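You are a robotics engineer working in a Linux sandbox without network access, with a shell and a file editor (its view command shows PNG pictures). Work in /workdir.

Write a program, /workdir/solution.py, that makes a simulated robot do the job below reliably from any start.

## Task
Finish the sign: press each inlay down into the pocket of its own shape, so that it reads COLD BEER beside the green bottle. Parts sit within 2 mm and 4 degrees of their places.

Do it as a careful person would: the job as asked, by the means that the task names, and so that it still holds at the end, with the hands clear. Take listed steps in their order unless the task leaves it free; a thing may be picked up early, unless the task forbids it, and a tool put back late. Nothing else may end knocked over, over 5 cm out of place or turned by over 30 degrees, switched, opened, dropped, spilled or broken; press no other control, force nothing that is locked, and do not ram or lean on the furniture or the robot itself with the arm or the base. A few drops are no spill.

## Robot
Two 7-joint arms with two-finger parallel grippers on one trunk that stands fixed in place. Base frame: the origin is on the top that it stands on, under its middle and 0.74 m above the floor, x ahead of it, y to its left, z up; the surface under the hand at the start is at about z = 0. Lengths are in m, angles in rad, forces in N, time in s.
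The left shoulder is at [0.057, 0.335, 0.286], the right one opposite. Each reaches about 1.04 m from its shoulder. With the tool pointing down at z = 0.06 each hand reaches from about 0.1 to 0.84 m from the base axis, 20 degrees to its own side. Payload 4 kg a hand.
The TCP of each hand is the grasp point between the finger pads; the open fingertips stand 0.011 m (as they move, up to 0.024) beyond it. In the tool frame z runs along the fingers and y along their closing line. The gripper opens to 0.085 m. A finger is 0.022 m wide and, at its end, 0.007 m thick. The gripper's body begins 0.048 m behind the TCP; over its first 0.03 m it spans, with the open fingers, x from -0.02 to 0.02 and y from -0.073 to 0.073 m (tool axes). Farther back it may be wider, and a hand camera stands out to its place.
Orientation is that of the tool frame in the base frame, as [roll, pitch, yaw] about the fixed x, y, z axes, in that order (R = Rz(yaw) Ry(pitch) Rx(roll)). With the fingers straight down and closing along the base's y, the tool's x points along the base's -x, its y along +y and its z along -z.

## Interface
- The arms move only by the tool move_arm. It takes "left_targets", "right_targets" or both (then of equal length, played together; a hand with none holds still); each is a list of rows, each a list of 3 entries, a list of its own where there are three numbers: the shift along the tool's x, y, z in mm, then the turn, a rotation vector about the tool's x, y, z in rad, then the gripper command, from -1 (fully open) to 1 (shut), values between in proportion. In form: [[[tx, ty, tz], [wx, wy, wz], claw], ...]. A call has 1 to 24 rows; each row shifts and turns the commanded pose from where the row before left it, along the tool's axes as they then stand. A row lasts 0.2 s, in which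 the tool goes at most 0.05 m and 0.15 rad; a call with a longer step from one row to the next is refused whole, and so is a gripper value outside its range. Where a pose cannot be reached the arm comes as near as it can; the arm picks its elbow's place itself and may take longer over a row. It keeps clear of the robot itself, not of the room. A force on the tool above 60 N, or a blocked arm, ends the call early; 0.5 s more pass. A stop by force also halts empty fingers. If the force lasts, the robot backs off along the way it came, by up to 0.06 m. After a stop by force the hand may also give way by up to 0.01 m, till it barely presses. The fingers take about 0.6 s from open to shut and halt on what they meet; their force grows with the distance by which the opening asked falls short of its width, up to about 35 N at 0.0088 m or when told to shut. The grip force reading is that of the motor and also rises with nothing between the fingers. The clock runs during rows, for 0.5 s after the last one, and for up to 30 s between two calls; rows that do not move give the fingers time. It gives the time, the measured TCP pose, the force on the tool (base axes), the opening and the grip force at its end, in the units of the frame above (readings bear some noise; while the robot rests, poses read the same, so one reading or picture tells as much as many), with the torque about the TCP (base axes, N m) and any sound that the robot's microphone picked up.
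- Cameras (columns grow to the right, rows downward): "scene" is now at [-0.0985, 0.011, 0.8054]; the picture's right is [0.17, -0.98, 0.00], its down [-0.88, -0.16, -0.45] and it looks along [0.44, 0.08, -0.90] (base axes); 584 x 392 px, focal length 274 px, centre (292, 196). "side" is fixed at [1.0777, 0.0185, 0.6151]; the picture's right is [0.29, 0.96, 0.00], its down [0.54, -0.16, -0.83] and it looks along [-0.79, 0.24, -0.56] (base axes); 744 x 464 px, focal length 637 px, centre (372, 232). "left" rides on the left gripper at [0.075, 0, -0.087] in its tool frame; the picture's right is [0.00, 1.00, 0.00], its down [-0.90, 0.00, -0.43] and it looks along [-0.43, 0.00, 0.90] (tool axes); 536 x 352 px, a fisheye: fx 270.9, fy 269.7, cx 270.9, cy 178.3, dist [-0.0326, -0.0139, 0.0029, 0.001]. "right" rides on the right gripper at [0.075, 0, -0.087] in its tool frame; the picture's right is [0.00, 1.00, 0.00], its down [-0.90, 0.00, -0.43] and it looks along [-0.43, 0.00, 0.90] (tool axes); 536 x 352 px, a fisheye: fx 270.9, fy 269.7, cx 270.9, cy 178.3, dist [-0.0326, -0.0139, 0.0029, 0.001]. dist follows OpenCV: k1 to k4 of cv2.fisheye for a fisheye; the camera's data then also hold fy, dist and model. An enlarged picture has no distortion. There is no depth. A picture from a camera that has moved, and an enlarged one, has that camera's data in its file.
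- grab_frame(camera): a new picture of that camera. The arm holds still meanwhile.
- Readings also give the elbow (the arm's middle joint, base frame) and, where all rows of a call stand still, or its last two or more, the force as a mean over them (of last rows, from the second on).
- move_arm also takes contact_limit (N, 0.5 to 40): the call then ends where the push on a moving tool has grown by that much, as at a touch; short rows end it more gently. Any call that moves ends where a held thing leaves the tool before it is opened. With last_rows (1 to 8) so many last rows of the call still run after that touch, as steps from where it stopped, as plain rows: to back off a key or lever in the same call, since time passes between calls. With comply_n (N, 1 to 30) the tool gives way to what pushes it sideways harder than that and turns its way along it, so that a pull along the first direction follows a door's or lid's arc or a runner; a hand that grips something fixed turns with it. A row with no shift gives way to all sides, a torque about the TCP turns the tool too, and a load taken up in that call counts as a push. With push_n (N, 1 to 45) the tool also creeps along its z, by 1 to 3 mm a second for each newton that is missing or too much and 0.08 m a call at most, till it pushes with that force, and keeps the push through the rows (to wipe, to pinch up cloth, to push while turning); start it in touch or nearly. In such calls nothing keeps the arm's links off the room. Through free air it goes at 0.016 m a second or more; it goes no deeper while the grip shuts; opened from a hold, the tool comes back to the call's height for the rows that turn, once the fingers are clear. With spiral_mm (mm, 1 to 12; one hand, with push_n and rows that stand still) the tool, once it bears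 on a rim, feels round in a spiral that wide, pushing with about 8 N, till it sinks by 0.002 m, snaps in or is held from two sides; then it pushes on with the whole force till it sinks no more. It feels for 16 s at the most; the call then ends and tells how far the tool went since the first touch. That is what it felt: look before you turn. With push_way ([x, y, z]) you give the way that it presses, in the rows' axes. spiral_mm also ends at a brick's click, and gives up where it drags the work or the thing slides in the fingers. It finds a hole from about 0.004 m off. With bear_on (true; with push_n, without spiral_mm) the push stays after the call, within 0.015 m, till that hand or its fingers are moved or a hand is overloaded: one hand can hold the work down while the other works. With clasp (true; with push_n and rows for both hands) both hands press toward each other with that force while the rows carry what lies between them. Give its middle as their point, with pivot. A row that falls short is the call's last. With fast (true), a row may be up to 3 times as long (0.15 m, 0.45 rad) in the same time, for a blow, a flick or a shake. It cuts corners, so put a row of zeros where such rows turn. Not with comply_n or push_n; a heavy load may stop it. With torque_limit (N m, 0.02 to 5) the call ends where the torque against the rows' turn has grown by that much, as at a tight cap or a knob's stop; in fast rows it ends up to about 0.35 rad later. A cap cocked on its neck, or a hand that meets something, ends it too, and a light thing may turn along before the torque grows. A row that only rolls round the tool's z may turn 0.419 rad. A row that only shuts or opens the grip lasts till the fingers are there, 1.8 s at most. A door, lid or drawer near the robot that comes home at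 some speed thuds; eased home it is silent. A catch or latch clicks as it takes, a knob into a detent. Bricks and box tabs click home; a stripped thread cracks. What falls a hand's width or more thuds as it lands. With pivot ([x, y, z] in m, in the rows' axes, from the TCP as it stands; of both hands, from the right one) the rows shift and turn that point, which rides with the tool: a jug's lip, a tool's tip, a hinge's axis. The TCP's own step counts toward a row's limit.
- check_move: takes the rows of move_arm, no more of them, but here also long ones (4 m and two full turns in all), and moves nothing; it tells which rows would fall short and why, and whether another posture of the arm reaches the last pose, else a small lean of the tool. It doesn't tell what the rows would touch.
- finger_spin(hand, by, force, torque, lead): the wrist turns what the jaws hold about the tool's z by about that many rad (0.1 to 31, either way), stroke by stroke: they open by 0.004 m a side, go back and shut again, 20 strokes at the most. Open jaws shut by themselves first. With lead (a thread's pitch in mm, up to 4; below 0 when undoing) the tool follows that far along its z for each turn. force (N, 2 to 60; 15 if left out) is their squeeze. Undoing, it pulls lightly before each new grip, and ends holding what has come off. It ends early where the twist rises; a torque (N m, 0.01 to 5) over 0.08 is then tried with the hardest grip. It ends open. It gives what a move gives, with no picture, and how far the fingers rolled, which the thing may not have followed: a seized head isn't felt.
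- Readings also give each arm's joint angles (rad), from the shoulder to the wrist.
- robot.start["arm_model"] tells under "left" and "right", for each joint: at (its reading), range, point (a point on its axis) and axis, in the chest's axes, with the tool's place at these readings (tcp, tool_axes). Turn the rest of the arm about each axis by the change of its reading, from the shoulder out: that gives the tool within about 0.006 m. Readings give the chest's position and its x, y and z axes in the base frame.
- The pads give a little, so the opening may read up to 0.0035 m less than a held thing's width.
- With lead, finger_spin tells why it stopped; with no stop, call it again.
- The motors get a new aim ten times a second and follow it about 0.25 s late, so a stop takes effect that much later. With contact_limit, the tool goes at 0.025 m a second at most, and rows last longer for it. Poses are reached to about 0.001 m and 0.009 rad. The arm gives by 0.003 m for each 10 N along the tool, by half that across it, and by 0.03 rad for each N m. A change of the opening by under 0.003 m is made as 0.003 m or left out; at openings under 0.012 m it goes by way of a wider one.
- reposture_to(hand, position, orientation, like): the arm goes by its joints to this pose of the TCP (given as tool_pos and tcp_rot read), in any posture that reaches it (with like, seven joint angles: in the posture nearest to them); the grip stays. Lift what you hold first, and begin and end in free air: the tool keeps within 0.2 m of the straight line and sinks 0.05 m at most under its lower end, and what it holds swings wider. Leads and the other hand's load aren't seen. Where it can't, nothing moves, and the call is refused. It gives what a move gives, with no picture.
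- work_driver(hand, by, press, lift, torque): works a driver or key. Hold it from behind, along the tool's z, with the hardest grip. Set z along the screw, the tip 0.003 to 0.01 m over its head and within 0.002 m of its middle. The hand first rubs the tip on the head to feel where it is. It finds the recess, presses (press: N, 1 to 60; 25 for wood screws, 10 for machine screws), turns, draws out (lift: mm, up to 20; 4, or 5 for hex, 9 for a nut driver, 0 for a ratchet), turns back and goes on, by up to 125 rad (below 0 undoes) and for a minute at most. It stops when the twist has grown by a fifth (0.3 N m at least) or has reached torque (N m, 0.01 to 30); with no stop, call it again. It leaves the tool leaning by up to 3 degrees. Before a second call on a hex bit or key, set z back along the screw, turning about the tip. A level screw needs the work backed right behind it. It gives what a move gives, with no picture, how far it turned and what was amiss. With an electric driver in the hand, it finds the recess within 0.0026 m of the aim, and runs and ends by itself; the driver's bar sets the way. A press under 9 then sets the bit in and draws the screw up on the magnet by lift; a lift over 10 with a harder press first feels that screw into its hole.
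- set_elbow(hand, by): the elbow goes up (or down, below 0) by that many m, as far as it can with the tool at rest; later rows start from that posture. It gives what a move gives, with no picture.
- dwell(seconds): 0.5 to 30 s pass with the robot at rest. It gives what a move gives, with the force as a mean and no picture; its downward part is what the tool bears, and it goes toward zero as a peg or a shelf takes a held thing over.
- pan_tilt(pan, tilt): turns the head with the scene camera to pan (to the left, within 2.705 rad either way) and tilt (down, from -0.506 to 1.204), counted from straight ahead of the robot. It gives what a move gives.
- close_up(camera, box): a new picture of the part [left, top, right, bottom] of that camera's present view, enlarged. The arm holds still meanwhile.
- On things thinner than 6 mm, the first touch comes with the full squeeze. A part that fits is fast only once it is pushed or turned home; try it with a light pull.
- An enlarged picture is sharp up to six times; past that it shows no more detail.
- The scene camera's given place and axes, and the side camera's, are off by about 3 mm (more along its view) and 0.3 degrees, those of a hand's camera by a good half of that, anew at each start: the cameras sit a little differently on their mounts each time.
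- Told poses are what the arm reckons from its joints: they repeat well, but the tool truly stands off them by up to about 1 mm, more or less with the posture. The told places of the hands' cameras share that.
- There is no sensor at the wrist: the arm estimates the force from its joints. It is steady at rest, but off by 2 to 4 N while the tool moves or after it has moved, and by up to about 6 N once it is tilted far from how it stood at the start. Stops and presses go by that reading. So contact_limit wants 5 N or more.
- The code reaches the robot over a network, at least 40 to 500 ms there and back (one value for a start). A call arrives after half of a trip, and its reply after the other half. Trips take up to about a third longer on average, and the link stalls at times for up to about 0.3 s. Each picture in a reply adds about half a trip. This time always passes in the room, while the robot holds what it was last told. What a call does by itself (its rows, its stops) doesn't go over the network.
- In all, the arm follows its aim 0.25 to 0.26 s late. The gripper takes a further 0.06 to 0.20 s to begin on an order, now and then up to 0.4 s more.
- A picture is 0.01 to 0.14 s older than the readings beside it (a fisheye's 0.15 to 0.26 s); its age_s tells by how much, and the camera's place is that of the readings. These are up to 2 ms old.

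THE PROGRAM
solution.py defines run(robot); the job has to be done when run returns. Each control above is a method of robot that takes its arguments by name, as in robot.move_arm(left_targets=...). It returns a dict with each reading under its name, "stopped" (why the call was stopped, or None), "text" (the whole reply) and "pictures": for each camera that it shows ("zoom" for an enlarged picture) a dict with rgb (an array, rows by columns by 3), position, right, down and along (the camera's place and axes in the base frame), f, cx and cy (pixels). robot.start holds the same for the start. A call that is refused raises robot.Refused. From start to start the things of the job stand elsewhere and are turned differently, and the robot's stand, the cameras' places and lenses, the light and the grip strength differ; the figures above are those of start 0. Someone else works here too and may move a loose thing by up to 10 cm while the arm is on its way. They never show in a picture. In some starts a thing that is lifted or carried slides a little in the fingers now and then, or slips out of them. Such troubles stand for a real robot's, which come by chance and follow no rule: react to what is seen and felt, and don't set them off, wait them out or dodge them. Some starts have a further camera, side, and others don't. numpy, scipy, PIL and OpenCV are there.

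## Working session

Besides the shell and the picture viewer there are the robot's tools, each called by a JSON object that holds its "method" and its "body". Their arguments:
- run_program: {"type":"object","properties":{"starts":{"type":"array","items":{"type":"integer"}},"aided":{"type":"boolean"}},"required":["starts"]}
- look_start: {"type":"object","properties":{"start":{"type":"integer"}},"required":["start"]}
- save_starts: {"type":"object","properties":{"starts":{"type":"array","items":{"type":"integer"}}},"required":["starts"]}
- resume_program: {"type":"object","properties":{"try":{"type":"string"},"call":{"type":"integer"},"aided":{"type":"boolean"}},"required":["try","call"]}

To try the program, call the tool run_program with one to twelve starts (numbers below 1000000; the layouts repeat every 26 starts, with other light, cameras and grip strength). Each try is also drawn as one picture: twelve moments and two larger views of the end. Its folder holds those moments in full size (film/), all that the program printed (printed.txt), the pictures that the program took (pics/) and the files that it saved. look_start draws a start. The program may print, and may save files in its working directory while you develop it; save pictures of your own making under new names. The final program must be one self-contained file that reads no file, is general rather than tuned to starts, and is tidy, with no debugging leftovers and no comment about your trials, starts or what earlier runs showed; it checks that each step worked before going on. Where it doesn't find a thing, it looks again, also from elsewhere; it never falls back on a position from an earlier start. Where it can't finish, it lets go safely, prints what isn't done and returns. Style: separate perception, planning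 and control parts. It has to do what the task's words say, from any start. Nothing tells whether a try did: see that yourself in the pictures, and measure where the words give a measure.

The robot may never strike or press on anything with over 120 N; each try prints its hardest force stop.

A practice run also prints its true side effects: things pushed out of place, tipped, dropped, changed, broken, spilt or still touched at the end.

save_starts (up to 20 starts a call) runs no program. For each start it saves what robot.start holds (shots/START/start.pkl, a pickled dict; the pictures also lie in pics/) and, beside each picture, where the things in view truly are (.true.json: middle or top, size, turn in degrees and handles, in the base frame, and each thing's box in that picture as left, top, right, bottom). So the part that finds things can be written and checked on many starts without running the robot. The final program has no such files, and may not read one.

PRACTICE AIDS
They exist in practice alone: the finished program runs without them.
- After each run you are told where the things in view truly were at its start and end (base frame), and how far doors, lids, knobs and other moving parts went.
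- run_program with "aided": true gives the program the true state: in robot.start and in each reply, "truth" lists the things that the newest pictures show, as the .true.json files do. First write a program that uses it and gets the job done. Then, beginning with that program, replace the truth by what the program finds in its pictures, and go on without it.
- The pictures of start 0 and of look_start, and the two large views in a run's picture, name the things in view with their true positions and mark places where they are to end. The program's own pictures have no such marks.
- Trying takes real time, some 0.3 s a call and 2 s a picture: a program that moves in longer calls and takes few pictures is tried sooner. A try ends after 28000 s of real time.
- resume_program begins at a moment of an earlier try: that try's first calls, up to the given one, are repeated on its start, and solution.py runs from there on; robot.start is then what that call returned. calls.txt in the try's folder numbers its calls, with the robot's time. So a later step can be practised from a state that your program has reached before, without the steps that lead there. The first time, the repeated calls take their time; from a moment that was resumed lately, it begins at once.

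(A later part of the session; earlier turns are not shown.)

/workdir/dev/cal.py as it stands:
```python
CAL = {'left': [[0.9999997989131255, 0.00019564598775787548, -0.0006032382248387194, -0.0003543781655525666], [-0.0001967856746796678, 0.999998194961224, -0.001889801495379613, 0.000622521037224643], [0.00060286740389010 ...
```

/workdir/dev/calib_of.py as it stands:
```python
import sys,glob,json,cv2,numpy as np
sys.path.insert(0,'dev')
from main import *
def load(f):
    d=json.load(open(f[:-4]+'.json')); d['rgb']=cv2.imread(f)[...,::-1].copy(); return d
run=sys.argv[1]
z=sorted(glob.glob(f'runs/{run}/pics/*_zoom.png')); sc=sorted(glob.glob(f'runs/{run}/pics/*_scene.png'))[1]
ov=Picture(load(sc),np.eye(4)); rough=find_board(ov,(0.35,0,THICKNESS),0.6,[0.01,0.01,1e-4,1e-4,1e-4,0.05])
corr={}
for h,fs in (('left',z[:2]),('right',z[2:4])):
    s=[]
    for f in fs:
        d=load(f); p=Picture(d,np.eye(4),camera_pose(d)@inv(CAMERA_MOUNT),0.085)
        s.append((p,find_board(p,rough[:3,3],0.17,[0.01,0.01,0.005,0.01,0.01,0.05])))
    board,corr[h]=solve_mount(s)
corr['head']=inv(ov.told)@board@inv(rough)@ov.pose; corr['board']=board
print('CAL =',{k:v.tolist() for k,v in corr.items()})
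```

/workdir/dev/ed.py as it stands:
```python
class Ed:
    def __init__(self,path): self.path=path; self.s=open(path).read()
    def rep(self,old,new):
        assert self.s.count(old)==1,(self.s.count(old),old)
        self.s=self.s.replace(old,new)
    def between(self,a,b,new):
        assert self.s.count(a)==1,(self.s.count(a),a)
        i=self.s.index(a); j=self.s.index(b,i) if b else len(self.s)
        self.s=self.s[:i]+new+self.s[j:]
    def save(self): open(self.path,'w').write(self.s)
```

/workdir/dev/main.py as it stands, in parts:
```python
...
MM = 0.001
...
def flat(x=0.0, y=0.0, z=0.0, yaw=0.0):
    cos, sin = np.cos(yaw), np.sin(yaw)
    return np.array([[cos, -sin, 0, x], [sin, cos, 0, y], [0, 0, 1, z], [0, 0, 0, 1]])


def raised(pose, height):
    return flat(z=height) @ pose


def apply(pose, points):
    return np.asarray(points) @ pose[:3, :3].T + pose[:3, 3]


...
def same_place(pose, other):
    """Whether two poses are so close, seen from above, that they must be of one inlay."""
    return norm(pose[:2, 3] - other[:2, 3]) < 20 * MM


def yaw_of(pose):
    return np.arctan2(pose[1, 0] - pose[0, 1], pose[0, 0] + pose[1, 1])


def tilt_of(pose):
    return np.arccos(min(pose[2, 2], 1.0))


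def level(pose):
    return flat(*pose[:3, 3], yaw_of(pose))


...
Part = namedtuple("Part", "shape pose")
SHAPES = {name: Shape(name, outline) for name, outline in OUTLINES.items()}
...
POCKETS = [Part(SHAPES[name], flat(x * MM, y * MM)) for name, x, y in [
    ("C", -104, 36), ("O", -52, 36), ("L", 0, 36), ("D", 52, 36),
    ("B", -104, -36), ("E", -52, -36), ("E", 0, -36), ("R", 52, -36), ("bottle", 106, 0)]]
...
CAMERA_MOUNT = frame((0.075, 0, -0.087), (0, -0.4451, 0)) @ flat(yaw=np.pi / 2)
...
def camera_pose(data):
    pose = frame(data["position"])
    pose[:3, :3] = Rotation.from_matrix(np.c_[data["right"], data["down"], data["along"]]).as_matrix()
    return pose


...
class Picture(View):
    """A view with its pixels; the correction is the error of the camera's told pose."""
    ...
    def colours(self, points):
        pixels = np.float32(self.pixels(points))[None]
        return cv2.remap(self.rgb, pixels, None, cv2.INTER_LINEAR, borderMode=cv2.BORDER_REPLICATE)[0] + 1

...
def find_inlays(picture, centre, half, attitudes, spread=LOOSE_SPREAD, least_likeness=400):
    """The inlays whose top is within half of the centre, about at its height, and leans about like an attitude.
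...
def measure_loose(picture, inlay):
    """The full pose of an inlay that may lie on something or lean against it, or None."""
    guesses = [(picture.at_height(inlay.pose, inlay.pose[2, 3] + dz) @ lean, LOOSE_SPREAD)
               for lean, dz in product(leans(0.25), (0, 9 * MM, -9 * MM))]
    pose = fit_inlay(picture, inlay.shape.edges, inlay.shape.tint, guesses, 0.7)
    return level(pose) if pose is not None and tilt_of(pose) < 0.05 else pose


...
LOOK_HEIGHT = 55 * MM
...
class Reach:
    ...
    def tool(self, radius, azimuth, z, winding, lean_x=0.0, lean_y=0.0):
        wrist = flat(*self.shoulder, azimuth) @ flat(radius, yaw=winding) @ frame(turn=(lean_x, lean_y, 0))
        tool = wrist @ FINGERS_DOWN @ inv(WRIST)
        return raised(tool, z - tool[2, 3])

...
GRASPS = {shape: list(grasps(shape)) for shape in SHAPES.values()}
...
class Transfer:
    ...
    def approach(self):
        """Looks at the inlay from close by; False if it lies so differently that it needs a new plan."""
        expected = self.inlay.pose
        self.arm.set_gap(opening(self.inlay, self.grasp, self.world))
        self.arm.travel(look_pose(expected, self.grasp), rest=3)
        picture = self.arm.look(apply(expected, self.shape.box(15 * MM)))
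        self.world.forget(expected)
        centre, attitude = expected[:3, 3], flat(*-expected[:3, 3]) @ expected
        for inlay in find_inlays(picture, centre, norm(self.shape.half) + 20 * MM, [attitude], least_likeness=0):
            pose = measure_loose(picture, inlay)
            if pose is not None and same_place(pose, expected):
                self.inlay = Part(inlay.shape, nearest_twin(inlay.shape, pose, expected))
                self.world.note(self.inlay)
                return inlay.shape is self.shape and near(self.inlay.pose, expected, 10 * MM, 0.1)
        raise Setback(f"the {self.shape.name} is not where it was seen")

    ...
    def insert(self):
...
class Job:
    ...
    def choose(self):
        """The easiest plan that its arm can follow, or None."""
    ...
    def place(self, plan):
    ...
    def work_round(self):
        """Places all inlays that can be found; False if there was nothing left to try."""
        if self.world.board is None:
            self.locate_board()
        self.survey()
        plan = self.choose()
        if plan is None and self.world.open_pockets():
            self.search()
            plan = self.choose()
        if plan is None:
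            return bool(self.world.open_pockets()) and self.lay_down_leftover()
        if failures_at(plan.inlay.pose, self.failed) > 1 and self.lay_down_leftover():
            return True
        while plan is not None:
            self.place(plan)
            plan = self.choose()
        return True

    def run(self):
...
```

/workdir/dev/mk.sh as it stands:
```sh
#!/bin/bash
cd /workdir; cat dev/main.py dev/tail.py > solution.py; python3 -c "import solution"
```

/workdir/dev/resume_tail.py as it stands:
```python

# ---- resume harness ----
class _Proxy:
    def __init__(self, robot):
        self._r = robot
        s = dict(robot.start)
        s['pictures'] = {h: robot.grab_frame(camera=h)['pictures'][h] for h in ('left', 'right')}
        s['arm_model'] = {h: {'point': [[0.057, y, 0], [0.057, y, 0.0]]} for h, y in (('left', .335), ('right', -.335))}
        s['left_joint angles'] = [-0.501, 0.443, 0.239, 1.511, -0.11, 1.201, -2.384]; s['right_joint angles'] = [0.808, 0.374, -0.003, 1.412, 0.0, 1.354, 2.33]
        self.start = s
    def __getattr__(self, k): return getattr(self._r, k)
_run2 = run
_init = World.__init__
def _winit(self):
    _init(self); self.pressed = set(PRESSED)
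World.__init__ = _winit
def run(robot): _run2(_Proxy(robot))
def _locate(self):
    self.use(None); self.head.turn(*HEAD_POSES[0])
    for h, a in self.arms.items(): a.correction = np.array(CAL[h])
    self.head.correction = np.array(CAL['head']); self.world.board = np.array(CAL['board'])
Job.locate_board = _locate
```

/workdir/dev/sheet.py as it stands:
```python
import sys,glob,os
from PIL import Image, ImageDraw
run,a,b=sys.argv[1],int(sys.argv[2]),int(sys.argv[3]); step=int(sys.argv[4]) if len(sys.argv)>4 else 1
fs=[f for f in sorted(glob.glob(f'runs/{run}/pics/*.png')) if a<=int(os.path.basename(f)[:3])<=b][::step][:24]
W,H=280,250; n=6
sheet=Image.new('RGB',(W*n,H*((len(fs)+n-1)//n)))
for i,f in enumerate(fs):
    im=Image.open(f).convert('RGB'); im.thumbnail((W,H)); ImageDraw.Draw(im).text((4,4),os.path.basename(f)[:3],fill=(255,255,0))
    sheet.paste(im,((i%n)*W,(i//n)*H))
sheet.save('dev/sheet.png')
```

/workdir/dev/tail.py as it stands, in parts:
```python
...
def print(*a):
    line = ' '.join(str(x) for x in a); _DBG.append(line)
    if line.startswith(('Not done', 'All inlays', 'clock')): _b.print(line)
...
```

View /workdir/dev/sheet.png

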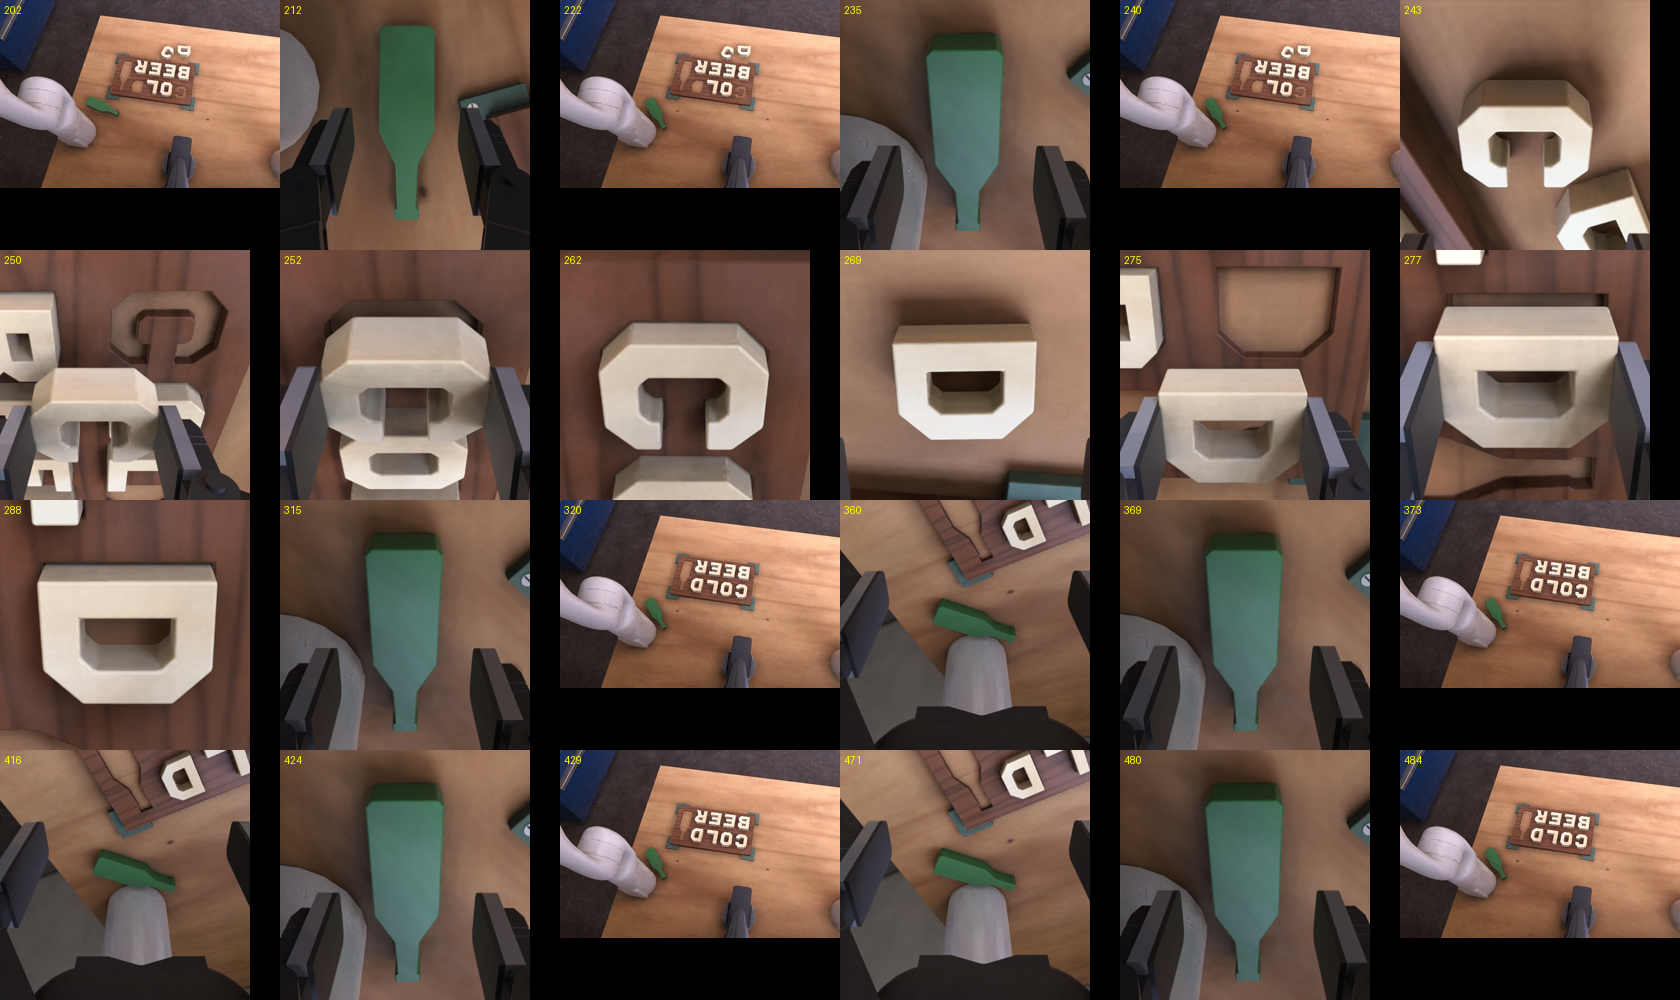

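```bash
cd /workdir && python3 dev/calib_of.py 045_start236 > dev/cal.py && cat > dev/t236.py <<'E'
import sys,glob,json,cv2,numpy as np
sys.path.insert(0,'dev')
from main import *
from cal import CAL
def load(f):
    d=json.load(open(f[:-4]+'.json')); d['rgb']=cv2.imread(f)[...,::-1].copy(); return d
for n in ('235','315','369'):
    d=load(f'runs/045_start236/pics/{n}_zoom.png')
    p=Picture(d,np.array(CAL['right']),camera_pose(d)@inv(CAMERA_MOUNT),0.046)
    s=SHAPES['bottle']
    for off in ((0,0,0,0),(.003,-.002,0.002,.03),(-.004,.004,-.003,-.05)):
        exp=flat(0.13+off[0],0.298+off[1],0.018+off[2],np.radians(-49)+off[3])
        found=find_inlays(p,exp[:3,3],norm(s.half)+.02,[flat(*-exp[:3,3])@exp],least_likeness=0)
        m=measure_loose(p,Part(s,exp))
        print(n,[f.shape.name for f in found],None if m is None else (m[:3,3].round(4),round(np.degrees(yaw_of(m)),1)))
    c=np.median(p.colours(apply(exp,s.face)),axis=0); print('colour',c,c[1]/c[0],c[1]/c[2])
E
python3 dev/t236.py; grep -l "not where it was seen" runs/0{3,4}*/printed.txt | wc -l
```

```text
235 [] None
235 [] None
235 [] None
colour [ 82.21591  109.632095 104.750305] 1.3334657 1.046604
315 [] None
315 [] None
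315 [] None
colour [ 77.52171 103.70422  99.84083] 1.3377442 1.0386956
369 [] None
369 [] None
369 [] None
colour [ 77.47486  103.982376 100.1387  ] 1.3421434 1.0383835
7
```

```bash
cd /workdir && sed -i 's/np.radians(-49)/np.radians(131)/' dev/t236.py && python3 dev/t236.py; grep -c "not where it was seen" runs/0{2,3,4}*/printed.txt | grep -v ":0"
```

```text
235 [] (array([0.1289, 0.2971, 0.0171]), np.float64(131.5))
235 [] (array([0.1289, 0.2971, 0.0171]), np.float64(131.5))
235 [] (array([0.1289, 0.2971, 0.0171]), np.float64(131.5))
colour [ 79.60399 110.22455 103.29857] 1.3846611 1.0670482
315 [] (array([0.1288, 0.2969, 0.0171]), np.float64(131.5))
315 [] (array([0.1288, 0.2969, 0.0171]), np.float64(131.5))
315 [] (array([0.1288, 0.2969, 0.0171]), np.float64(131.5))
colour [ 75.42401 105.53965  98.61968] 1.3992845 1.0701683
369 [] (array([0.1288, 0.2969, 0.017 ]), np.float64(131.5))
369 [] (array([0.1288, 0.2969, 0.017 ]), np.float64(131.5))
369 [] (array([0.1288, 0.2969, 0.017 ]), np.float64(131.5))
colour [ 75.56209 105.59471  98.43498] 1.3974563 1.0727357
runs/021_start13/printed.txt:1
runs/021_start14/printed.txt:1
runs/021_start16/printed.txt:1
runs/022_start204/printed.txt:1
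runs/025_start39/printed.txt:1
runs/025_start40/printed.txt:23
runs/025_start51/printed.txt:1
runs/038_start215/printed.txt:1
runs/038_start218/printed.txt:1
runs/039_start222/printed.txt:1
runs/039_start223/printed.txt:1
runs/042_start25/printed.txt:1
runs/045_start235/printed.txt:1
runs/045_start236/printed.txt:22
```

```bash
cd /workdir && python3 - <<'E'
import sys; sys.path.insert(0,'dev')
from ed import Ed
e=Ed('dev/main.py')
e.rep('''        """Looks at the inlay from close by; False if it lies so differently that it needs a new plan."""
''','''        """Looks at the inlay from close by; False if it lies so differently that it needs a new plan.

        A sheen can hide its colour, so if nothing is recognised its edges are sought where it was seen.
        """
''')
e.rep('''        for inlay in find_inlays(picture, centre, norm(self.shape.half) + 20 * MM, [attitude], least_likeness=0):
''','''        found = find_inlays(picture, centre, norm(self.shape.half) + 20 * MM, [attitude], least_likeness=0)
        for inlay in found + [self.inlay]:
''')
e.save()
E
cat > dev/tfalse.py <<'E'
import sys,glob,json,cv2,numpy as np
sys.path.insert(0,'dev')
from main import *
from multiprocessing import Pool
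def load(f):
    d=json.load(open(f[:-4]+'.json')); d['rgb']=cv2.imread(f)[...,::-1].copy(); return d
def job(f):
    d=load(f); tool=camera_pose(d)@inv(CAMERA_MOUNT)
    if not 0.07<tool[2,3]<0.1 or d['rgb'].shape[0]!=d['rgb'].shape[1]: return None
    p=Picture(d,np.eye(4),tool,0.06); hits=[]; tried=0; rec=None
    for s,gs in GRASPS.items():
        for g in gs:
            exp=tool@inv(raised(g.tool,LOOK_HEIGHT))
            if tilt_of(exp)<0.06 and abs(exp[2,3]-0.018)<0.004 and g.key[1]==0:
                if rec is None: rec=[i.shape.name for i in find_inlays(p,exp[:3,3],0.085,[np.eye(4)],least_likeness=0) if same_place(i.pose,exp)]
                if rec: return None
                tried+=1; m=measure_loose(p,Part(s,level(exp)))
                if m is not None and same_place(m,exp): hits.append(s.name)
    return (f,tried,hits) if tried else None
fs=[f for r in ('021_start13','021_start14','021_start16','022_start204','025_start39','025_start51','038_start215','038_start218','039_start222','039_start223','042_start25','045_start235') for f in sorted(glob.glob(f'runs/{r}/pics/*_zoom.png'))]
fs+=sorted(glob.glob('runs/025_start40/pics/*_zoom.png'))[:70]
with Pool(4) as pool:
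    for r in pool.imap(job,fs):
        if r: print(*r)
E
nproc; time OMP_NUM_THREADS=1 timeout 550 python3 dev/tfalse.py
```

```text
2
runs/021_start13/pics/223_zoom.png 16 []
runs/021_start14/pics/214_zoom.png 30 []
runs/021_start14/pics/238_zoom.png 30 []
runs/021_start16/pics/028_zoom.png 16 []
runs/022_start204/pics/166_zoom.png 16 []
runs/025_start39/pics/030_zoom.png 16 []
runs/025_start51/pics/202_zoom.png 16 []
runs/038_start215/pics/151_zoom.png 16 []
runs/038_start218/pics/055_zoom.png 16 []
runs/039_start222/pics/091_zoom.png 14 []
runs/042_start25/pics/058_zoom.png 18 []
runs/045_start235/pics/104_zoom.png 16 []
real	1m24.027s
user	2m44.975s
sys	0m0.381s
```

```bash
cd /workdir && cat > dev/tfalse2.py <<'E'
import sys,glob,json,cv2,numpy as np
sys.path.insert(0,'dev')
from main import *
def load(f):
    d=json.load(open(f[:-4]+'.json')); d['rgb']=cv2.imread(f)[...,::-1].copy(); return d
n=0
for f in sorted(glob.glob('runs/025_start40/pics/*_zoom.png'))[::-1][:40]:
    d=load(f); tool=camera_pose(d)@inv(CAMERA_MOUNT)
    if tool[2,3]>0.15: continue
    p=Picture(d,np.eye(4),tool,0.05); s=SHAPES['bottle']; hits=0; tried=0
    for g in GRASPS[s]:
        exp=tool@inv(raised(g.tool,LOOK_HEIGHT)); tried+=1
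        m=measure_loose(p,Part(s,exp)); hits+= m is not None and same_place(m,exp)
    print(f,round(tool[2,3],3),tried,hits); n+=1
    if n>5: break
E
timeout 500 python3 dev/tfalse2.py; awk '$1>=180 && $1<=262' runs/045_start236/calls.txt | awk '{printf "%s:%s ",$1,$4}'
(cat dev/main.py dev/cal.py; echo "PRESSED=[0,1,2,3,4,5,6,7]"; cat dev/resume_tail.py) > solution.py && python3 -c "import solution"
```

```text
runs/025_start40/pics/669_zoom.png 0.104 48 0
runs/025_start40/pics/650_zoom.png 0.105 48 0
runs/025_start40/pics/633_zoom.png 0.1 48 0
runs/025_start40/pics/623_zoom.png 0.098 48 0
runs/025_start40/pics/600_zoom.png 0.1 48 1
runs/025_start40/pics/588_zoom.png 0.094 48 0
180:move_arm 181:move_arm 182:move_arm 183:move_arm 184:move_arm 185:move_arm 186:move_arm 187:move_arm 188:close_up 189:check_move 190:check_move 191:check_move 192:check_move 193:check_move 194:check_move 195:check_move 196:check_move 197:check_move 198:move_arm 199:move_arm 200:close_up 201:move_arm 202:move_arm 203:move_arm 204:close_up 205:check_move 206:move_arm 207:close_up 208:move_arm 209:move_arm 210:move_arm 211:move_arm 212:move_arm 213:close_up 214:move_arm 215:close_up 216:move_arm 217:move_arm 218:move_arm 219:move_arm 220:move_arm 221:move_arm 222:move_arm 223:move_arm 224:move_arm 225:close_up 226:check_move 227:check_move 228:check_move 229:check_move 230:move_arm 231:close_up 232:move_arm 233:move_arm 234:move_arm 235:move_arm 236:move_arm 237:close_up 238:move_arm 239:close_up 240:move_arm 241:move_arm 242:move_arm 243:move_arm 244:move_arm 245:move_arm 246:move_arm 247:move_arm 248:move_arm 249:close_up 250:check_move 251:check_move 252:check_move 253:check_move 254:check_move 255:check_move 256:check_move 257:check_move 258:check_move 259:check_move 260:check_move 261:check_move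 262:check_move 
```

```bash
cd /workdir && python3 - <<'E'
import sys; sys.path.insert(0,'dev')
from ed import Ed
e=Ed('dev/main.py')
e.rep('''        while plan is not None:
            self.place(plan)
            plan = self.choose()
        return True
''','''        for _ in range(2 * len(POCKETS)):
            self.place(plan)
            plan = self.choose()
            if plan is None:
                break
        return True
''')
e.save()
E
(cat dev/main.py dev/cal.py; echo "PRESSED=[0,1,2,3,4,5,6,7]"; cat dev/resume_tail.py) > solution.py && python3 -c "import solution"
```

```text
(no output)
```

{"method": "resume_program", "body": {"try": "045_start236", "call": 249}}

```text
start 236: the program ran to its end; ended at 478 s after 46 calls; force stops 0; side effects: none; picture: runs/046_start236/film.png
truly, at the start (base frame, m): letter-c inlay middle [0.443, 0.191, 0.009], turned -107.0 degrees; letter-o inlay middle [0.262, -0.132, 0.009], turned 15.0 degrees; letter-l inlay middle [0.466, 0.3, 0.009], turned -110.0 degrees; letter-d inlay middle [0.427, 0.033, 0.009], turned -167.0 degrees; letter-b inlay middle [0.337, 0.327, 0.009], turned 160.0 degrees; letter-e inlay middle [0.504, 0.056, 0.009], turned 11.0 degrees; letter-e inlay middle [0.424, 0.116, 0.009], turned 117.0 degrees; letter-r inlay middle [0.425, -0.06, 0.009], turned -59.0 degrees; bottle-shaped inlay middle [0.156, 0.283, 0.009], turned 164.0 degrees; sign board middle [0.285, 0.13, 0.009], turned 90.0 degrees
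truly, at the end (base frame, m): letter-c inlay middle [0.249, 0.025, 0.021], turned 90.0 degrees; letter-o inlay middle [0.249, 0.078, 0.021], turned 90.0 degrees; letter-l inlay middle [0.249, 0.129, 0.021], turned 90.0 degrees; letter-d inlay middle [0.249, 0.182, 0.021], turned 90.0 degrees; letter-b inlay middle [0.321, 0.026, 0.021], turned 90.0 degrees; letter-e inlay middle [0.321, 0.077, 0.021], turned 90.0 degrees; letter-e inlay middle [0.321, 0.129, 0.021], turned 90.0 degrees; letter-r inlay middle [0.321, 0.181, 0.021], turned 90.0 degrees; bottle-shaped inlay middle [0.285, 0.235, 0.021], turned -90.0 degrees; handle hoop middle [0.185, -0.448, 0.041], turned 0.0 degrees
All inlays are in their pockets.
```

```bash
cd /workdir && cp dev/main.py solution.py && cp dev/main.py dev/final_v4.py && awk 'length>120' solution.py | wc -l && python3 dev/sheet.py 046_start236 0 999
```

```text
0
```

View /workdir/dev/sheet.png

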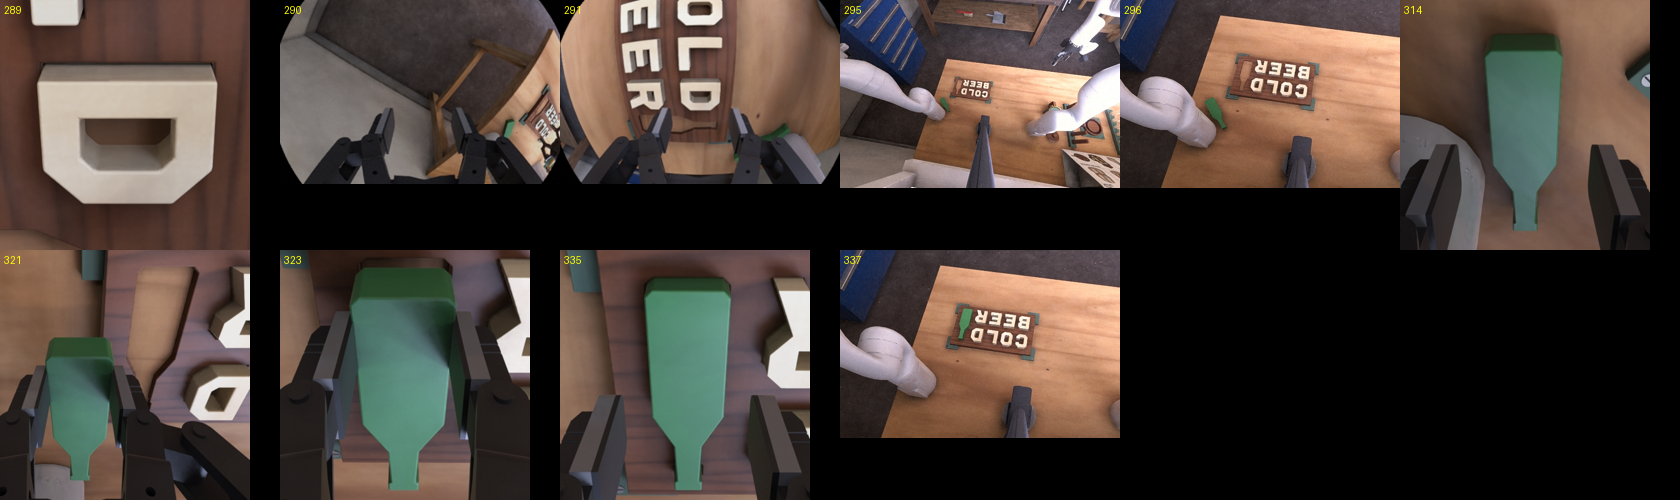

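{"method": "run_program", "body": {"starts": [244,245,246,247,248,249,250,251,252,253,254,255]}}

```text
start 244: the program ran to its end; ended at 356 s after 212 calls; force stops 0; side effects: none; picture: runs/047_start244/film.png
truly, at the start (base frame, m): letter-c inlay middle [0.423, 0.25, 0.009], turned -130.0 degrees; letter-o inlay middle [0.146, 0.047, 0.009], turned 43.0 degrees; letter-l inlay middle [0.44, 0.352, 0.009], turned -152.0 degrees; letter-d inlay middle [0.48, -0.087, 0.009], turned 149.0 degrees; letter-b inlay middle [0.319, 0.346, 0.009], turned -178.0 degrees; letter-e inlay middle [0.416, 0.106, 0.009], turned 84.0 degrees; letter-e inlay middle [0.41, -0.043, 0.009], turned 90.0 degrees; letter-r inlay middle [0.305, -0.11, 0.009], turned 170.0 degrees; bottle-shaped inlay middle [0.218, 0.361, 0.009], turned 46.0 degrees; sign board middle [0.285, 0.13, 0.009], turned 90.0 degrees
truly, at the end (base frame, m): letter-c inlay middle [0.249, 0.027, 0.021], turned 90.0 degrees; letter-o inlay middle [0.25, 0.079, 0.021], turned 90.0 degrees; letter-l inlay middle [0.25, 0.13, 0.021], turned 90.0 degrees; letter-d inlay middle [0.249, 0.183, 0.021], turned 90.0 degrees; letter-b inlay middle [0.321, 0.026, 0.021], turned 90.0 degrees; letter-e inlay middle [0.321, 0.078, 0.021], turned 90.0 degrees; letter-e inlay middle [0.322, 0.13, 0.021], turned 90.0 degrees; letter-r inlay middle [0.322, 0.182, 0.021], turned 90.0 degrees; bottle-shaped inlay middle [0.286, 0.237, 0.021], turned 90.0 degrees; handle hoop middle [0.185, -0.448, 0.041], turned 0.0 degrees
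All inlays are in their pockets.

start 245: the program ran to its end; ended at 433 s after 203 calls; force stops 0; side effects: none; picture: runs/047_start245/film.png
truly, at the start (base frame, m): letter-c inlay middle [0.51, 0.197, 0.009], turned -138.0 degrees; letter-o inlay middle [0.308, -0.132, 0.009], turned 67.0 degrees; letter-l inlay middle [0.431, 0.346, 0.009], turned 139.0 degrees; letter-d inlay middle [0.448, -0.157, 0.009], turned 155.0 degrees; letter-b inlay middle [0.426, 0.269, 0.009], turned 57.0 degrees; letter-e inlay middle [0.468, 0.035, 0.009], turned 113.0 degrees; letter-e inlay middle [0.469, 0.115, 0.009], turned -24.0 degrees; letter-r inlay middle [0.401, -0.066, 0.009], turned 14.0 degrees; bottle-shaped inlay middle [0.251, 0.349, 0.009], turned 90.0 degrees; sign board middle [0.285, 0.13, 0.009], turned 90.0 degrees
truly, at the end (base frame, m): letter-c inlay middle [0.249, 0.026, 0.021], turned 90.0 degrees; letter-o inlay middle [0.249, 0.078, 0.021], turned 90.0 degrees; letter-l inlay middle [0.249, 0.13, 0.021], turned 90.0 degrees; letter-d inlay middle [0.249, 0.183, 0.021], turned 90.0 degrees; letter-b inlay middle [0.321, 0.026, 0.021], turned 90.0 degrees; letter-e inlay middle [0.321, 0.13, 0.021], turned 90.0 degrees; letter-e inlay middle [0.321, 0.079, 0.021], turned 90.0 degrees; letter-r inlay middle [0.321, 0.182, 0.021], turned 90.0 degrees; bottle-shaped inlay middle [0.284, 0.236, 0.021], turned 90.0 degrees; handle hoop middle [0.185, -0.448, 0.041], turned 0.0 degrees
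All inlays are in their pockets.

start 246: the program ran to its end; ended at 440 s after 214 calls; force stops 0; side effects: none; picture: runs/047_start246/film.png
truly, at the start (base frame, m): letter-c inlay middle [0.434, 0.178, 0.009], turned 32.0 degrees; letter-o inlay middle [0.191, -0.067, 0.009], turned 67.0 degrees; letter-l inlay middle [0.497, 0.354, 0.009], turned -148.0 degrees; letter-d inlay middle [0.426, -0.016, 0.009], turned -8.0 degrees; letter-b inlay middle [0.308, 0.341, 0.009], turned 176.0 degrees; letter-e inlay middle [0.504, -0.041, 0.009], turned 20.0 degrees; letter-e inlay middle [0.45, 0.071, 0.009], turned -15.0 degrees; letter-r inlay middle [0.335, -0.18, 0.009], turned -42.0 degrees; bottle-shaped inlay middle [0.17, 0.258, 0.009], turned -3.0 degrees; sign board middle [0.285, 0.13, 0.009], turned 90.0 degrees
truly, at the end (base frame, m): letter-c inlay middle [0.249, 0.025, 0.021], turned 90.0 degrees; letter-o inlay middle [0.248, 0.077, 0.021], turned 90.0 degrees; letter-l inlay middle [0.248, 0.13, 0.021], turned 90.0 degrees; letter-d inlay middle [0.248, 0.182, 0.021], turned 90.0 degrees; letter-b inlay middle [0.32, 0.025, 0.021], turned 90.0 degrees; letter-e inlay middle [0.32, 0.129, 0.021], turned 90.0 degrees; letter-e inlay middle [0.32, 0.077, 0.021], turned 90.0 degrees; letter-r inlay middle [0.321, 0.181, 0.021], turned 90.0 degrees; bottle-shaped inlay middle [0.285, 0.235, 0.021], turned 90.0 degrees; handle hoop middle [0.185, -0.448, 0.041], turned 0.0 degrees
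All inlays are in their pockets.

start 247: the program ran to its end; ended at 393 s after 212 calls; force stops 0; side effects: none; picture: runs/047_start247/film.png
truly, at the start (base frame, m): letter-c inlay middle [0.414, 0.272, 0.009], turned 24.0 degrees; letter-o inlay middle [0.122, -0.033, 0.009], turned 102.0 degrees; letter-l inlay middle [0.488, 0.246, 0.009], turned 31.0 degrees; letter-d inlay middle [0.332, -0.119, 0.009], turned -162.0 degrees; letter-b inlay middle [0.298, 0.338, 0.009], turned 66.0 degrees; letter-e inlay middle [0.408, 0.047, 0.009], turned -89.0 degrees; letter-e inlay middle [0.454, 0.156, 0.009], turned -161.0 degrees; letter-r inlay middle [0.48, -0.109, 0.009], turned 51.0 degrees; bottle-shaped inlay middle [0.155, 0.132, 0.009], turned 16.0 degrees; sign board middle [0.285, 0.13, 0.009], turned 90.0 degrees
truly, at the end (base frame, m): letter-c inlay middle [0.25, 0.025, 0.021], turned 90.0 degrees; letter-o inlay middle [0.249, 0.077, 0.021], turned 90.0 degrees; letter-l inlay middle [0.25, 0.129, 0.021], turned 90.0 degrees; letter-d inlay middle [0.249, 0.182, 0.021], turned 90.0 degrees; letter-b inlay middle [0.322, 0.026, 0.021], turned 90.0 degrees; letter-e inlay middle [0.321, 0.129, 0.021], turned 90.0 degrees; letter-e inlay middle [0.321, 0.078, 0.021], turned 90.0 degrees; letter-r inlay middle [0.321, 0.182, 0.021], turned 90.0 degrees; bottle-shaped inlay middle [0.285, 0.236, 0.021], turned 90.0 degrees; handle hoop middle [0.185, -0.448, 0.041], turned 0.0 degrees
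All inlays are in their pockets.

start 248: the program ran to its end; ended at 433 s after 214 calls; force stops 0; side effects: none; picture: runs/047_start248/film.png
truly, at the start (base frame, m): letter-c inlay middle [0.509, 0.219, 0.009], turned 167.0 degrees; letter-o inlay middle [0.184, -0.113, 0.009], turned -64.0 degrees; letter-l inlay middle [0.501, 0.311, 0.009], turned -42.0 degrees; letter-d inlay middle [0.342, -0.143, 0.009], turned 24.0 degrees; letter-b inlay middle [0.4, 0.331, 0.009], turned 33.0 degrees; letter-e inlay middle [0.457, -0.029, 0.009], turned 61.0 degrees; letter-e inlay middle [0.448, 0.054, 0.009], turned -151.0 degrees; letter-r inlay middle [0.378, -0.067, 0.009], turned 20.0 degrees; bottle-shaped inlay middle [0.249, 0.34, 0.009], turned -131.0 degrees; sign board middle [0.285, 0.13, 0.009], turned 90.0 degrees
truly, at the end (base frame, m): letter-c inlay middle [0.249, 0.026, 0.021], turned 90.0 degrees; letter-o inlay middle [0.249, 0.078, 0.021], turned -90.0 degrees; letter-l inlay middle [0.249, 0.13, 0.021], turned 90.0 degrees; letter-d inlay middle [0.249, 0.183, 0.021], turned 90.0 degrees; letter-b inlay middle [0.321, 0.027, 0.021], turned 90.0 degrees; letter-e inlay middle [0.321, 0.078, 0.021], turned 90.0 degrees; letter-e inlay middle [0.32, 0.131, 0.021], turned 90.0 degrees; letter-r inlay middle [0.321, 0.182, 0.021], turned 90.0 degrees; bottle-shaped inlay middle [0.284, 0.237, 0.021], turned 90.0 degrees; handle hoop middle [0.185, -0.448, 0.041], turned 0.0 degrees
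the fingers did not get down beside the E
All inlays are in their pockets.

start 249: the program ran to its end; ended at 410 s after 231 calls; force stops 0; side effects: none; picture: runs/047_start249/film.png
truly, at the start (base frame, m): letter-c inlay middle [0.468, 0.225, 0.009], turned -46.0 degrees; letter-o inlay middle [0.212, -0.116, 0.009], turned 3.0 degrees; letter-l inlay middle [0.467, 0.345, 0.009], turned -2.0 degrees; letter-d inlay middle [0.429, -0.127, 0.009], turned -72.0 degrees; letter-b inlay middle [0.368, 0.345, 0.009], turned -159.0 degrees; letter-e inlay middle [0.43, 0.008, 0.009], turned 24.0 degrees; letter-e inlay middle [0.446, 0.079, 0.009], turned 89.0 degrees; letter-r inlay middle [0.31, -0.199, 0.009], turned 123.0 degrees; bottle-shaped inlay middle [0.164, 0.163, 0.009], turned -177.0 degrees; sign board middle [0.285, 0.13, 0.009], turned 90.0 degrees
truly, at the end (base frame, m): letter-c inlay middle [0.249, 0.025, 0.021], turned 90.0 degrees; letter-o inlay middle [0.249, 0.078, 0.021], turned -90.0 degrees; letter-l inlay middle [0.249, 0.13, 0.021], turned 90.0 degrees; letter-d inlay middle [0.249, 0.182, 0.021], turned 90.0 degrees; letter-b inlay middle [0.321, 0.025, 0.021], turned 90.0 degrees; letter-e inlay middle [0.321, 0.13, 0.021], turned 90.0 degrees; letter-e inlay middle [0.321, 0.077, 0.021], turned 90.0 degrees; letter-r inlay middle [0.321, 0.181, 0.021], turned 90.0 degrees; bottle-shaped inlay middle [0.285, 0.236, 0.021], turned 90.0 degrees; handle hoop middle [0.185, -0.448, 0.041], turned 0.0 degrees
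the left arm did not arrive (stopped in row 10 (left hand): the held thing left the tool; the commanded pose is now the measured one)
All inlays are in their pockets.

start 250: the program ran to its end; ended at 339 s after 202 calls; force stops 0; side effects: none; picture: runs/047_start250/film.png
truly, at the start (base frame, m): letter-c inlay middle [0.467, 0.312, 0.009], turned 96.0 degrees; letter-o inlay middle [0.154, -0.103, 0.009], turned -54.0 degrees; letter-l inlay middle [0.479, 0.213, 0.009], turned -168.0 degrees; letter-d inlay middle [0.452, -0.127, 0.009], turned -146.0 degrees; letter-b inlay middle [0.381, 0.349, 0.009], turned 161.0 degrees; letter-e inlay middle [0.422, -0.039, 0.009], turned -164.0 degrees; letter-e inlay middle [0.431, 0.033, 0.009], turned 60.0 degrees; letter-r inlay middle [0.366, -0.135, 0.009], turned -125.0 degrees; bottle-shaped inlay middle [0.205, 0.342, 0.009], turned -55.0 degrees; sign board middle [0.285, 0.13, 0.009], turned 90.0 degrees
truly, at the end (base frame, m): letter-c inlay middle [0.249, 0.026, 0.021], turned 90.0 degrees; letter-o inlay middle [0.249, 0.078, 0.021], turned -90.0 degrees; letter-l inlay middle [0.249, 0.13, 0.021], turned 90.0 degrees; letter-d inlay middle [0.249, 0.181, 0.021], turned 90.0 degrees; letter-b inlay middle [0.321, 0.026, 0.021], turned 90.0 degrees; letter-e inlay middle [0.321, 0.129, 0.021], turned 90.0 degrees; letter-e inlay middle [0.321, 0.077, 0.021], turned 90.0 degrees; letter-r inlay middle [0.321, 0.181, 0.021], turned 90.0 degrees; bottle-shaped inlay middle [0.284, 0.236, 0.021], turned 90.0 degrees; handle hoop middle [0.185, -0.448, 0.041], turned 0.0 degrees
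All inlays are in their pockets.

start 251: the program ran to its end; ended at 406 s after 195 calls; force stops 0; side effects: none; picture: runs/047_start251/film.png
truly, at the start (base frame, m): letter-c inlay middle [0.488, 0.153, 0.009], turned 93.0 degrees; letter-o inlay middle [0.383, -0.106, 0.009], turned 93.0 degrees; letter-l inlay middle [0.432, 0.277, 0.009], turned 57.0 degrees; letter-d inlay middle [0.384, -0.204, 0.009], turned 34.0 degrees; letter-b inlay middle [0.308, 0.332, 0.009], turned -177.0 degrees; letter-e inlay middle [0.45, 0.053, 0.009], turned 119.0 degrees; letter-e inlay middle [0.413, 0.192, 0.009], turned 117.0 degrees; letter-r inlay middle [0.448, -0.039, 0.009], turned -42.0 degrees; bottle-shaped inlay middle [0.113, 0.224, 0.009], turned 85.0 degrees; sign board middle [0.285, 0.13, 0.009], turned 90.0 degrees
truly, at the end (base frame, m): letter-c inlay middle [0.25, 0.026, 0.021], turned 90.0 degrees; letter-o inlay middle [0.249, 0.078, 0.021], turned 90.0 degrees; letter-l inlay middle [0.25, 0.13, 0.021], turned 90.0 degrees; letter-d inlay middle [0.25, 0.182, 0.021], turned 90.0 degrees; letter-b inlay middle [0.322, 0.025, 0.021], turned 90.0 degrees; letter-e inlay middle [0.321, 0.078, 0.021], turned 90.0 degrees; letter-e inlay middle [0.321, 0.13, 0.021], turned 90.0 degrees; letter-r inlay middle [0.321, 0.182, 0.021], turned 90.0 degrees; bottle-shaped inlay middle [0.286, 0.236, 0.021], turned 90.0 degrees; handle hoop middle [0.185, -0.448, 0.041], turned 0.0 degrees
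All inlays are in their pockets.

start 252: the program ran to its end; ended at 367 s after 216 calls; force stops 0; side effects: none; picture: runs/047_start252/film.png
truly, at the start (base frame, m): letter-c inlay middle [0.484, 0.288, 0.009], turned -30.0 degrees; letter-o inlay middle [0.289, -0.15, 0.009], turned -42.0 degrees; letter-l inlay middle [0.401, 0.362, 0.009], turned -67.0 degrees; letter-d inlay middle [0.501, -0.11, 0.009], turned 5.0 degrees; letter-b inlay middle [0.288, 0.357, 0.009], turned -169.0 degrees; letter-e inlay middle [0.411, 0.075, 0.009], turned -166.0 degrees; letter-e inlay middle [0.465, 0.205, 0.009], turned 149.0 degrees; letter-r inlay middle [0.428, -0.025, 0.009], turned 150.0 degrees; bottle-shaped inlay middle [0.152, 0.189, 0.009], turned 165.0 degrees; sign board middle [0.285, 0.13, 0.009], turned 90.0 degrees
truly, at the end (base frame, m): letter-c inlay middle [0.249, 0.025, 0.021], turned 91.0 degrees; letter-o inlay middle [0.248, 0.078, 0.021], turned -90.0 degrees; letter-l inlay middle [0.249, 0.129, 0.021], turned 90.0 degrees; letter-d inlay middle [0.249, 0.181, 0.021], turned 90.0 degrees; letter-b inlay middle [0.321, 0.025, 0.021], turned 90.0 degrees; letter-e inlay middle [0.321, 0.078, 0.021], turned 90.0 degrees; letter-e inlay middle [0.321, 0.129, 0.021], turned 90.0 degrees; letter-r inlay middle [0.321, 0.182, 0.021], turned 90.0 degrees; bottle-shaped inlay middle [0.285, 0.235, 0.021], turned 90.0 degrees; handle hoop middle [0.185, -0.448, 0.041], turned 0.0 degrees
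the fingers did not get down beside the E
All inlays are in their pockets.

start 253: the program ran to its end; ended at 386 s after 218 calls; force stops 0; side effects: none; picture: runs/047_start253/film.png
truly, at the start (base frame, m): letter-c inlay middle [0.447, 0.209, 0.009], turned -9.0 degrees; letter-o inlay middle [0.237, -0.077, 0.009], turned 130.0 degrees; letter-l inlay middle [0.438, 0.31, 0.009], turned 144.0 degrees; letter-d inlay middle [0.402, -0.139, 0.009], turned 9.0 degrees; letter-b inlay middle [0.287, 0.344, 0.009], turned 157.0 degrees; letter-e inlay middle [0.409, 0.06, 0.009], turned -178.0 degrees; letter-e inlay middle [0.437, 0.134, 0.009], turned 116.0 degrees; letter-r inlay middle [0.42, -0.031, 0.009], turned 53.0 degrees; bottle-shaped inlay middle [0.13, 0.216, 0.009], turned -150.0 degrees; sign board middle [0.285, 0.13, 0.009], turned 90.0 degrees
truly, at the end (base frame, m): letter-c inlay middle [0.25, 0.026, 0.021], turned 90.0 degrees; letter-o inlay middle [0.25, 0.078, 0.021], turned 90.0 degrees; letter-l inlay middle [0.25, 0.13, 0.021], turned 90.0 degrees; letter-d inlay middle [0.25, 0.183, 0.021], turned 90.0 degrees; letter-b inlay middle [0.321, 0.027, 0.021], turned 90.0 degrees; letter-e inlay middle [0.322, 0.13, 0.021], turned 90.0 degrees; letter-e inlay middle [0.321, 0.078, 0.021], turned 89.0 degrees; letter-r inlay middle [0.322, 0.182, 0.021], turned 90.0 degrees; bottle-shaped inlay middle [0.286, 0.236, 0.021], turned 90.0 degrees; handle hoop middle [0.185, -0.448, 0.041], turned 0.0 degrees
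the left arm did not arrive (stopped in row 15 (left hand): the held thing left the tool; the commanded pose is now the measured one)
All inlays are in their pockets.

start 254: the program ran to its end; ended at 338 s after 205 calls; force stops 0; side effects: none; picture: runs/047_start254/film.png
truly, at the start (base frame, m): letter-c inlay middle [0.412, 0.218, 0.009], turned 13.0 degrees; letter-o inlay middle [0.216, -0.082, 0.009], turned 160.0 degrees; letter-l inlay middle [0.495, 0.268, 0.009], turned -65.0 degrees; letter-d inlay middle [0.416, 0.022, 0.009], turned -151.0 degrees; letter-b inlay middle [0.351, 0.33, 0.009], turned 93.0 degrees; letter-e inlay middle [0.416, 0.117, 0.009], turned 138.0 degrees; letter-e inlay middle [0.497, 0.141, 0.009], turned 46.0 degrees; letter-r inlay middle [0.365, -0.071, 0.009], turned 54.0 degrees; bottle-shaped inlay middle [0.234, 0.327, 0.009], turned 92.0 degrees; sign board middle [0.285, 0.13, 0.009], turned 90.0 degrees
truly, at the end (base frame, m): letter-c inlay middle [0.249, 0.026, 0.021], turned 90.0 degrees; letter-o inlay middle [0.249, 0.077, 0.021], turned 90.0 degrees; letter-l inlay middle [0.249, 0.129, 0.021], turned 90.0 degrees; letter-d inlay middle [0.25, 0.181, 0.021], turned 90.0 degrees; letter-b inlay middle [0.322, 0.026, 0.021], turned 90.0 degrees; letter-e inlay middle [0.322, 0.077, 0.021], turned 90.0 degrees; letter-e inlay middle [0.321, 0.13, 0.021], turned 90.0 degrees; letter-r inlay middle [0.321, 0.182, 0.021], turned 90.0 degrees; bottle-shaped inlay middle [0.285, 0.236, 0.021], turned 90.0 degrees; handle hoop middle [0.185, -0.448, 0.041], turned 0.0 degrees
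the left arm did not arrive (stopped in row 4 (left hand): the held thing left the tool; the commanded pose is now the measured one)
All inlays are in their pockets.

start 255: the program ran to its end; ended at 331 s after 204 calls; force stops 0; side effects: none; picture: runs/047_start255/film.png
truly, at the start (base frame, m): letter-c inlay middle [0.516, 0.154, 0.009], turned 61.0 degrees; letter-o inlay middle [0.215, -0.196, 0.009], turned -171.0 degrees; letter-l inlay middle [0.506, 0.289, 0.009], turned 0.0 degrees; letter-d inlay middle [0.416, 0.067, 0.009], turned -97.0 degrees; letter-b inlay middle [0.413, 0.219, 0.009], turned 142.0 degrees; letter-e inlay middle [0.475, 0.002, 0.009], turned 10.0 degrees; letter-e inlay middle [0.439, 0.129, 0.009], turned 103.0 degrees; letter-r inlay middle [0.269, -0.1, 0.009], turned 178.0 degrees; bottle-shaped inlay middle [0.279, 0.329, 0.009], turned -85.0 degrees; sign board middle [0.285, 0.13, 0.009], turned 90.0 degrees
truly, at the end (base frame, m): letter-c inlay middle [0.249, 0.026, 0.021], turned 90.0 degrees; letter-o inlay middle [0.248, 0.078, 0.021], turned -91.0 degrees; letter-l inlay middle [0.248, 0.13, 0.021], turned 90.0 degrees; letter-d inlay middle [0.249, 0.182, 0.021], turned 90.0 degrees; letter-b inlay middle [0.321, 0.025, 0.021], turned 90.0 degrees; letter-e inlay middle [0.321, 0.078, 0.021], turned 90.0 degrees; letter-e inlay middle [0.32, 0.13, 0.021], turned 90.0 degrees; letter-r inlay middle [0.32, 0.182, 0.021], turned 90.0 degrees; bottle-shaped inlay middle [0.285, 0.236, 0.021], turned 90.0 degrees; handle hoop middle [0.185, -0.448, 0.041], turned 0.0 degrees
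All inlays are in their pockets.
```

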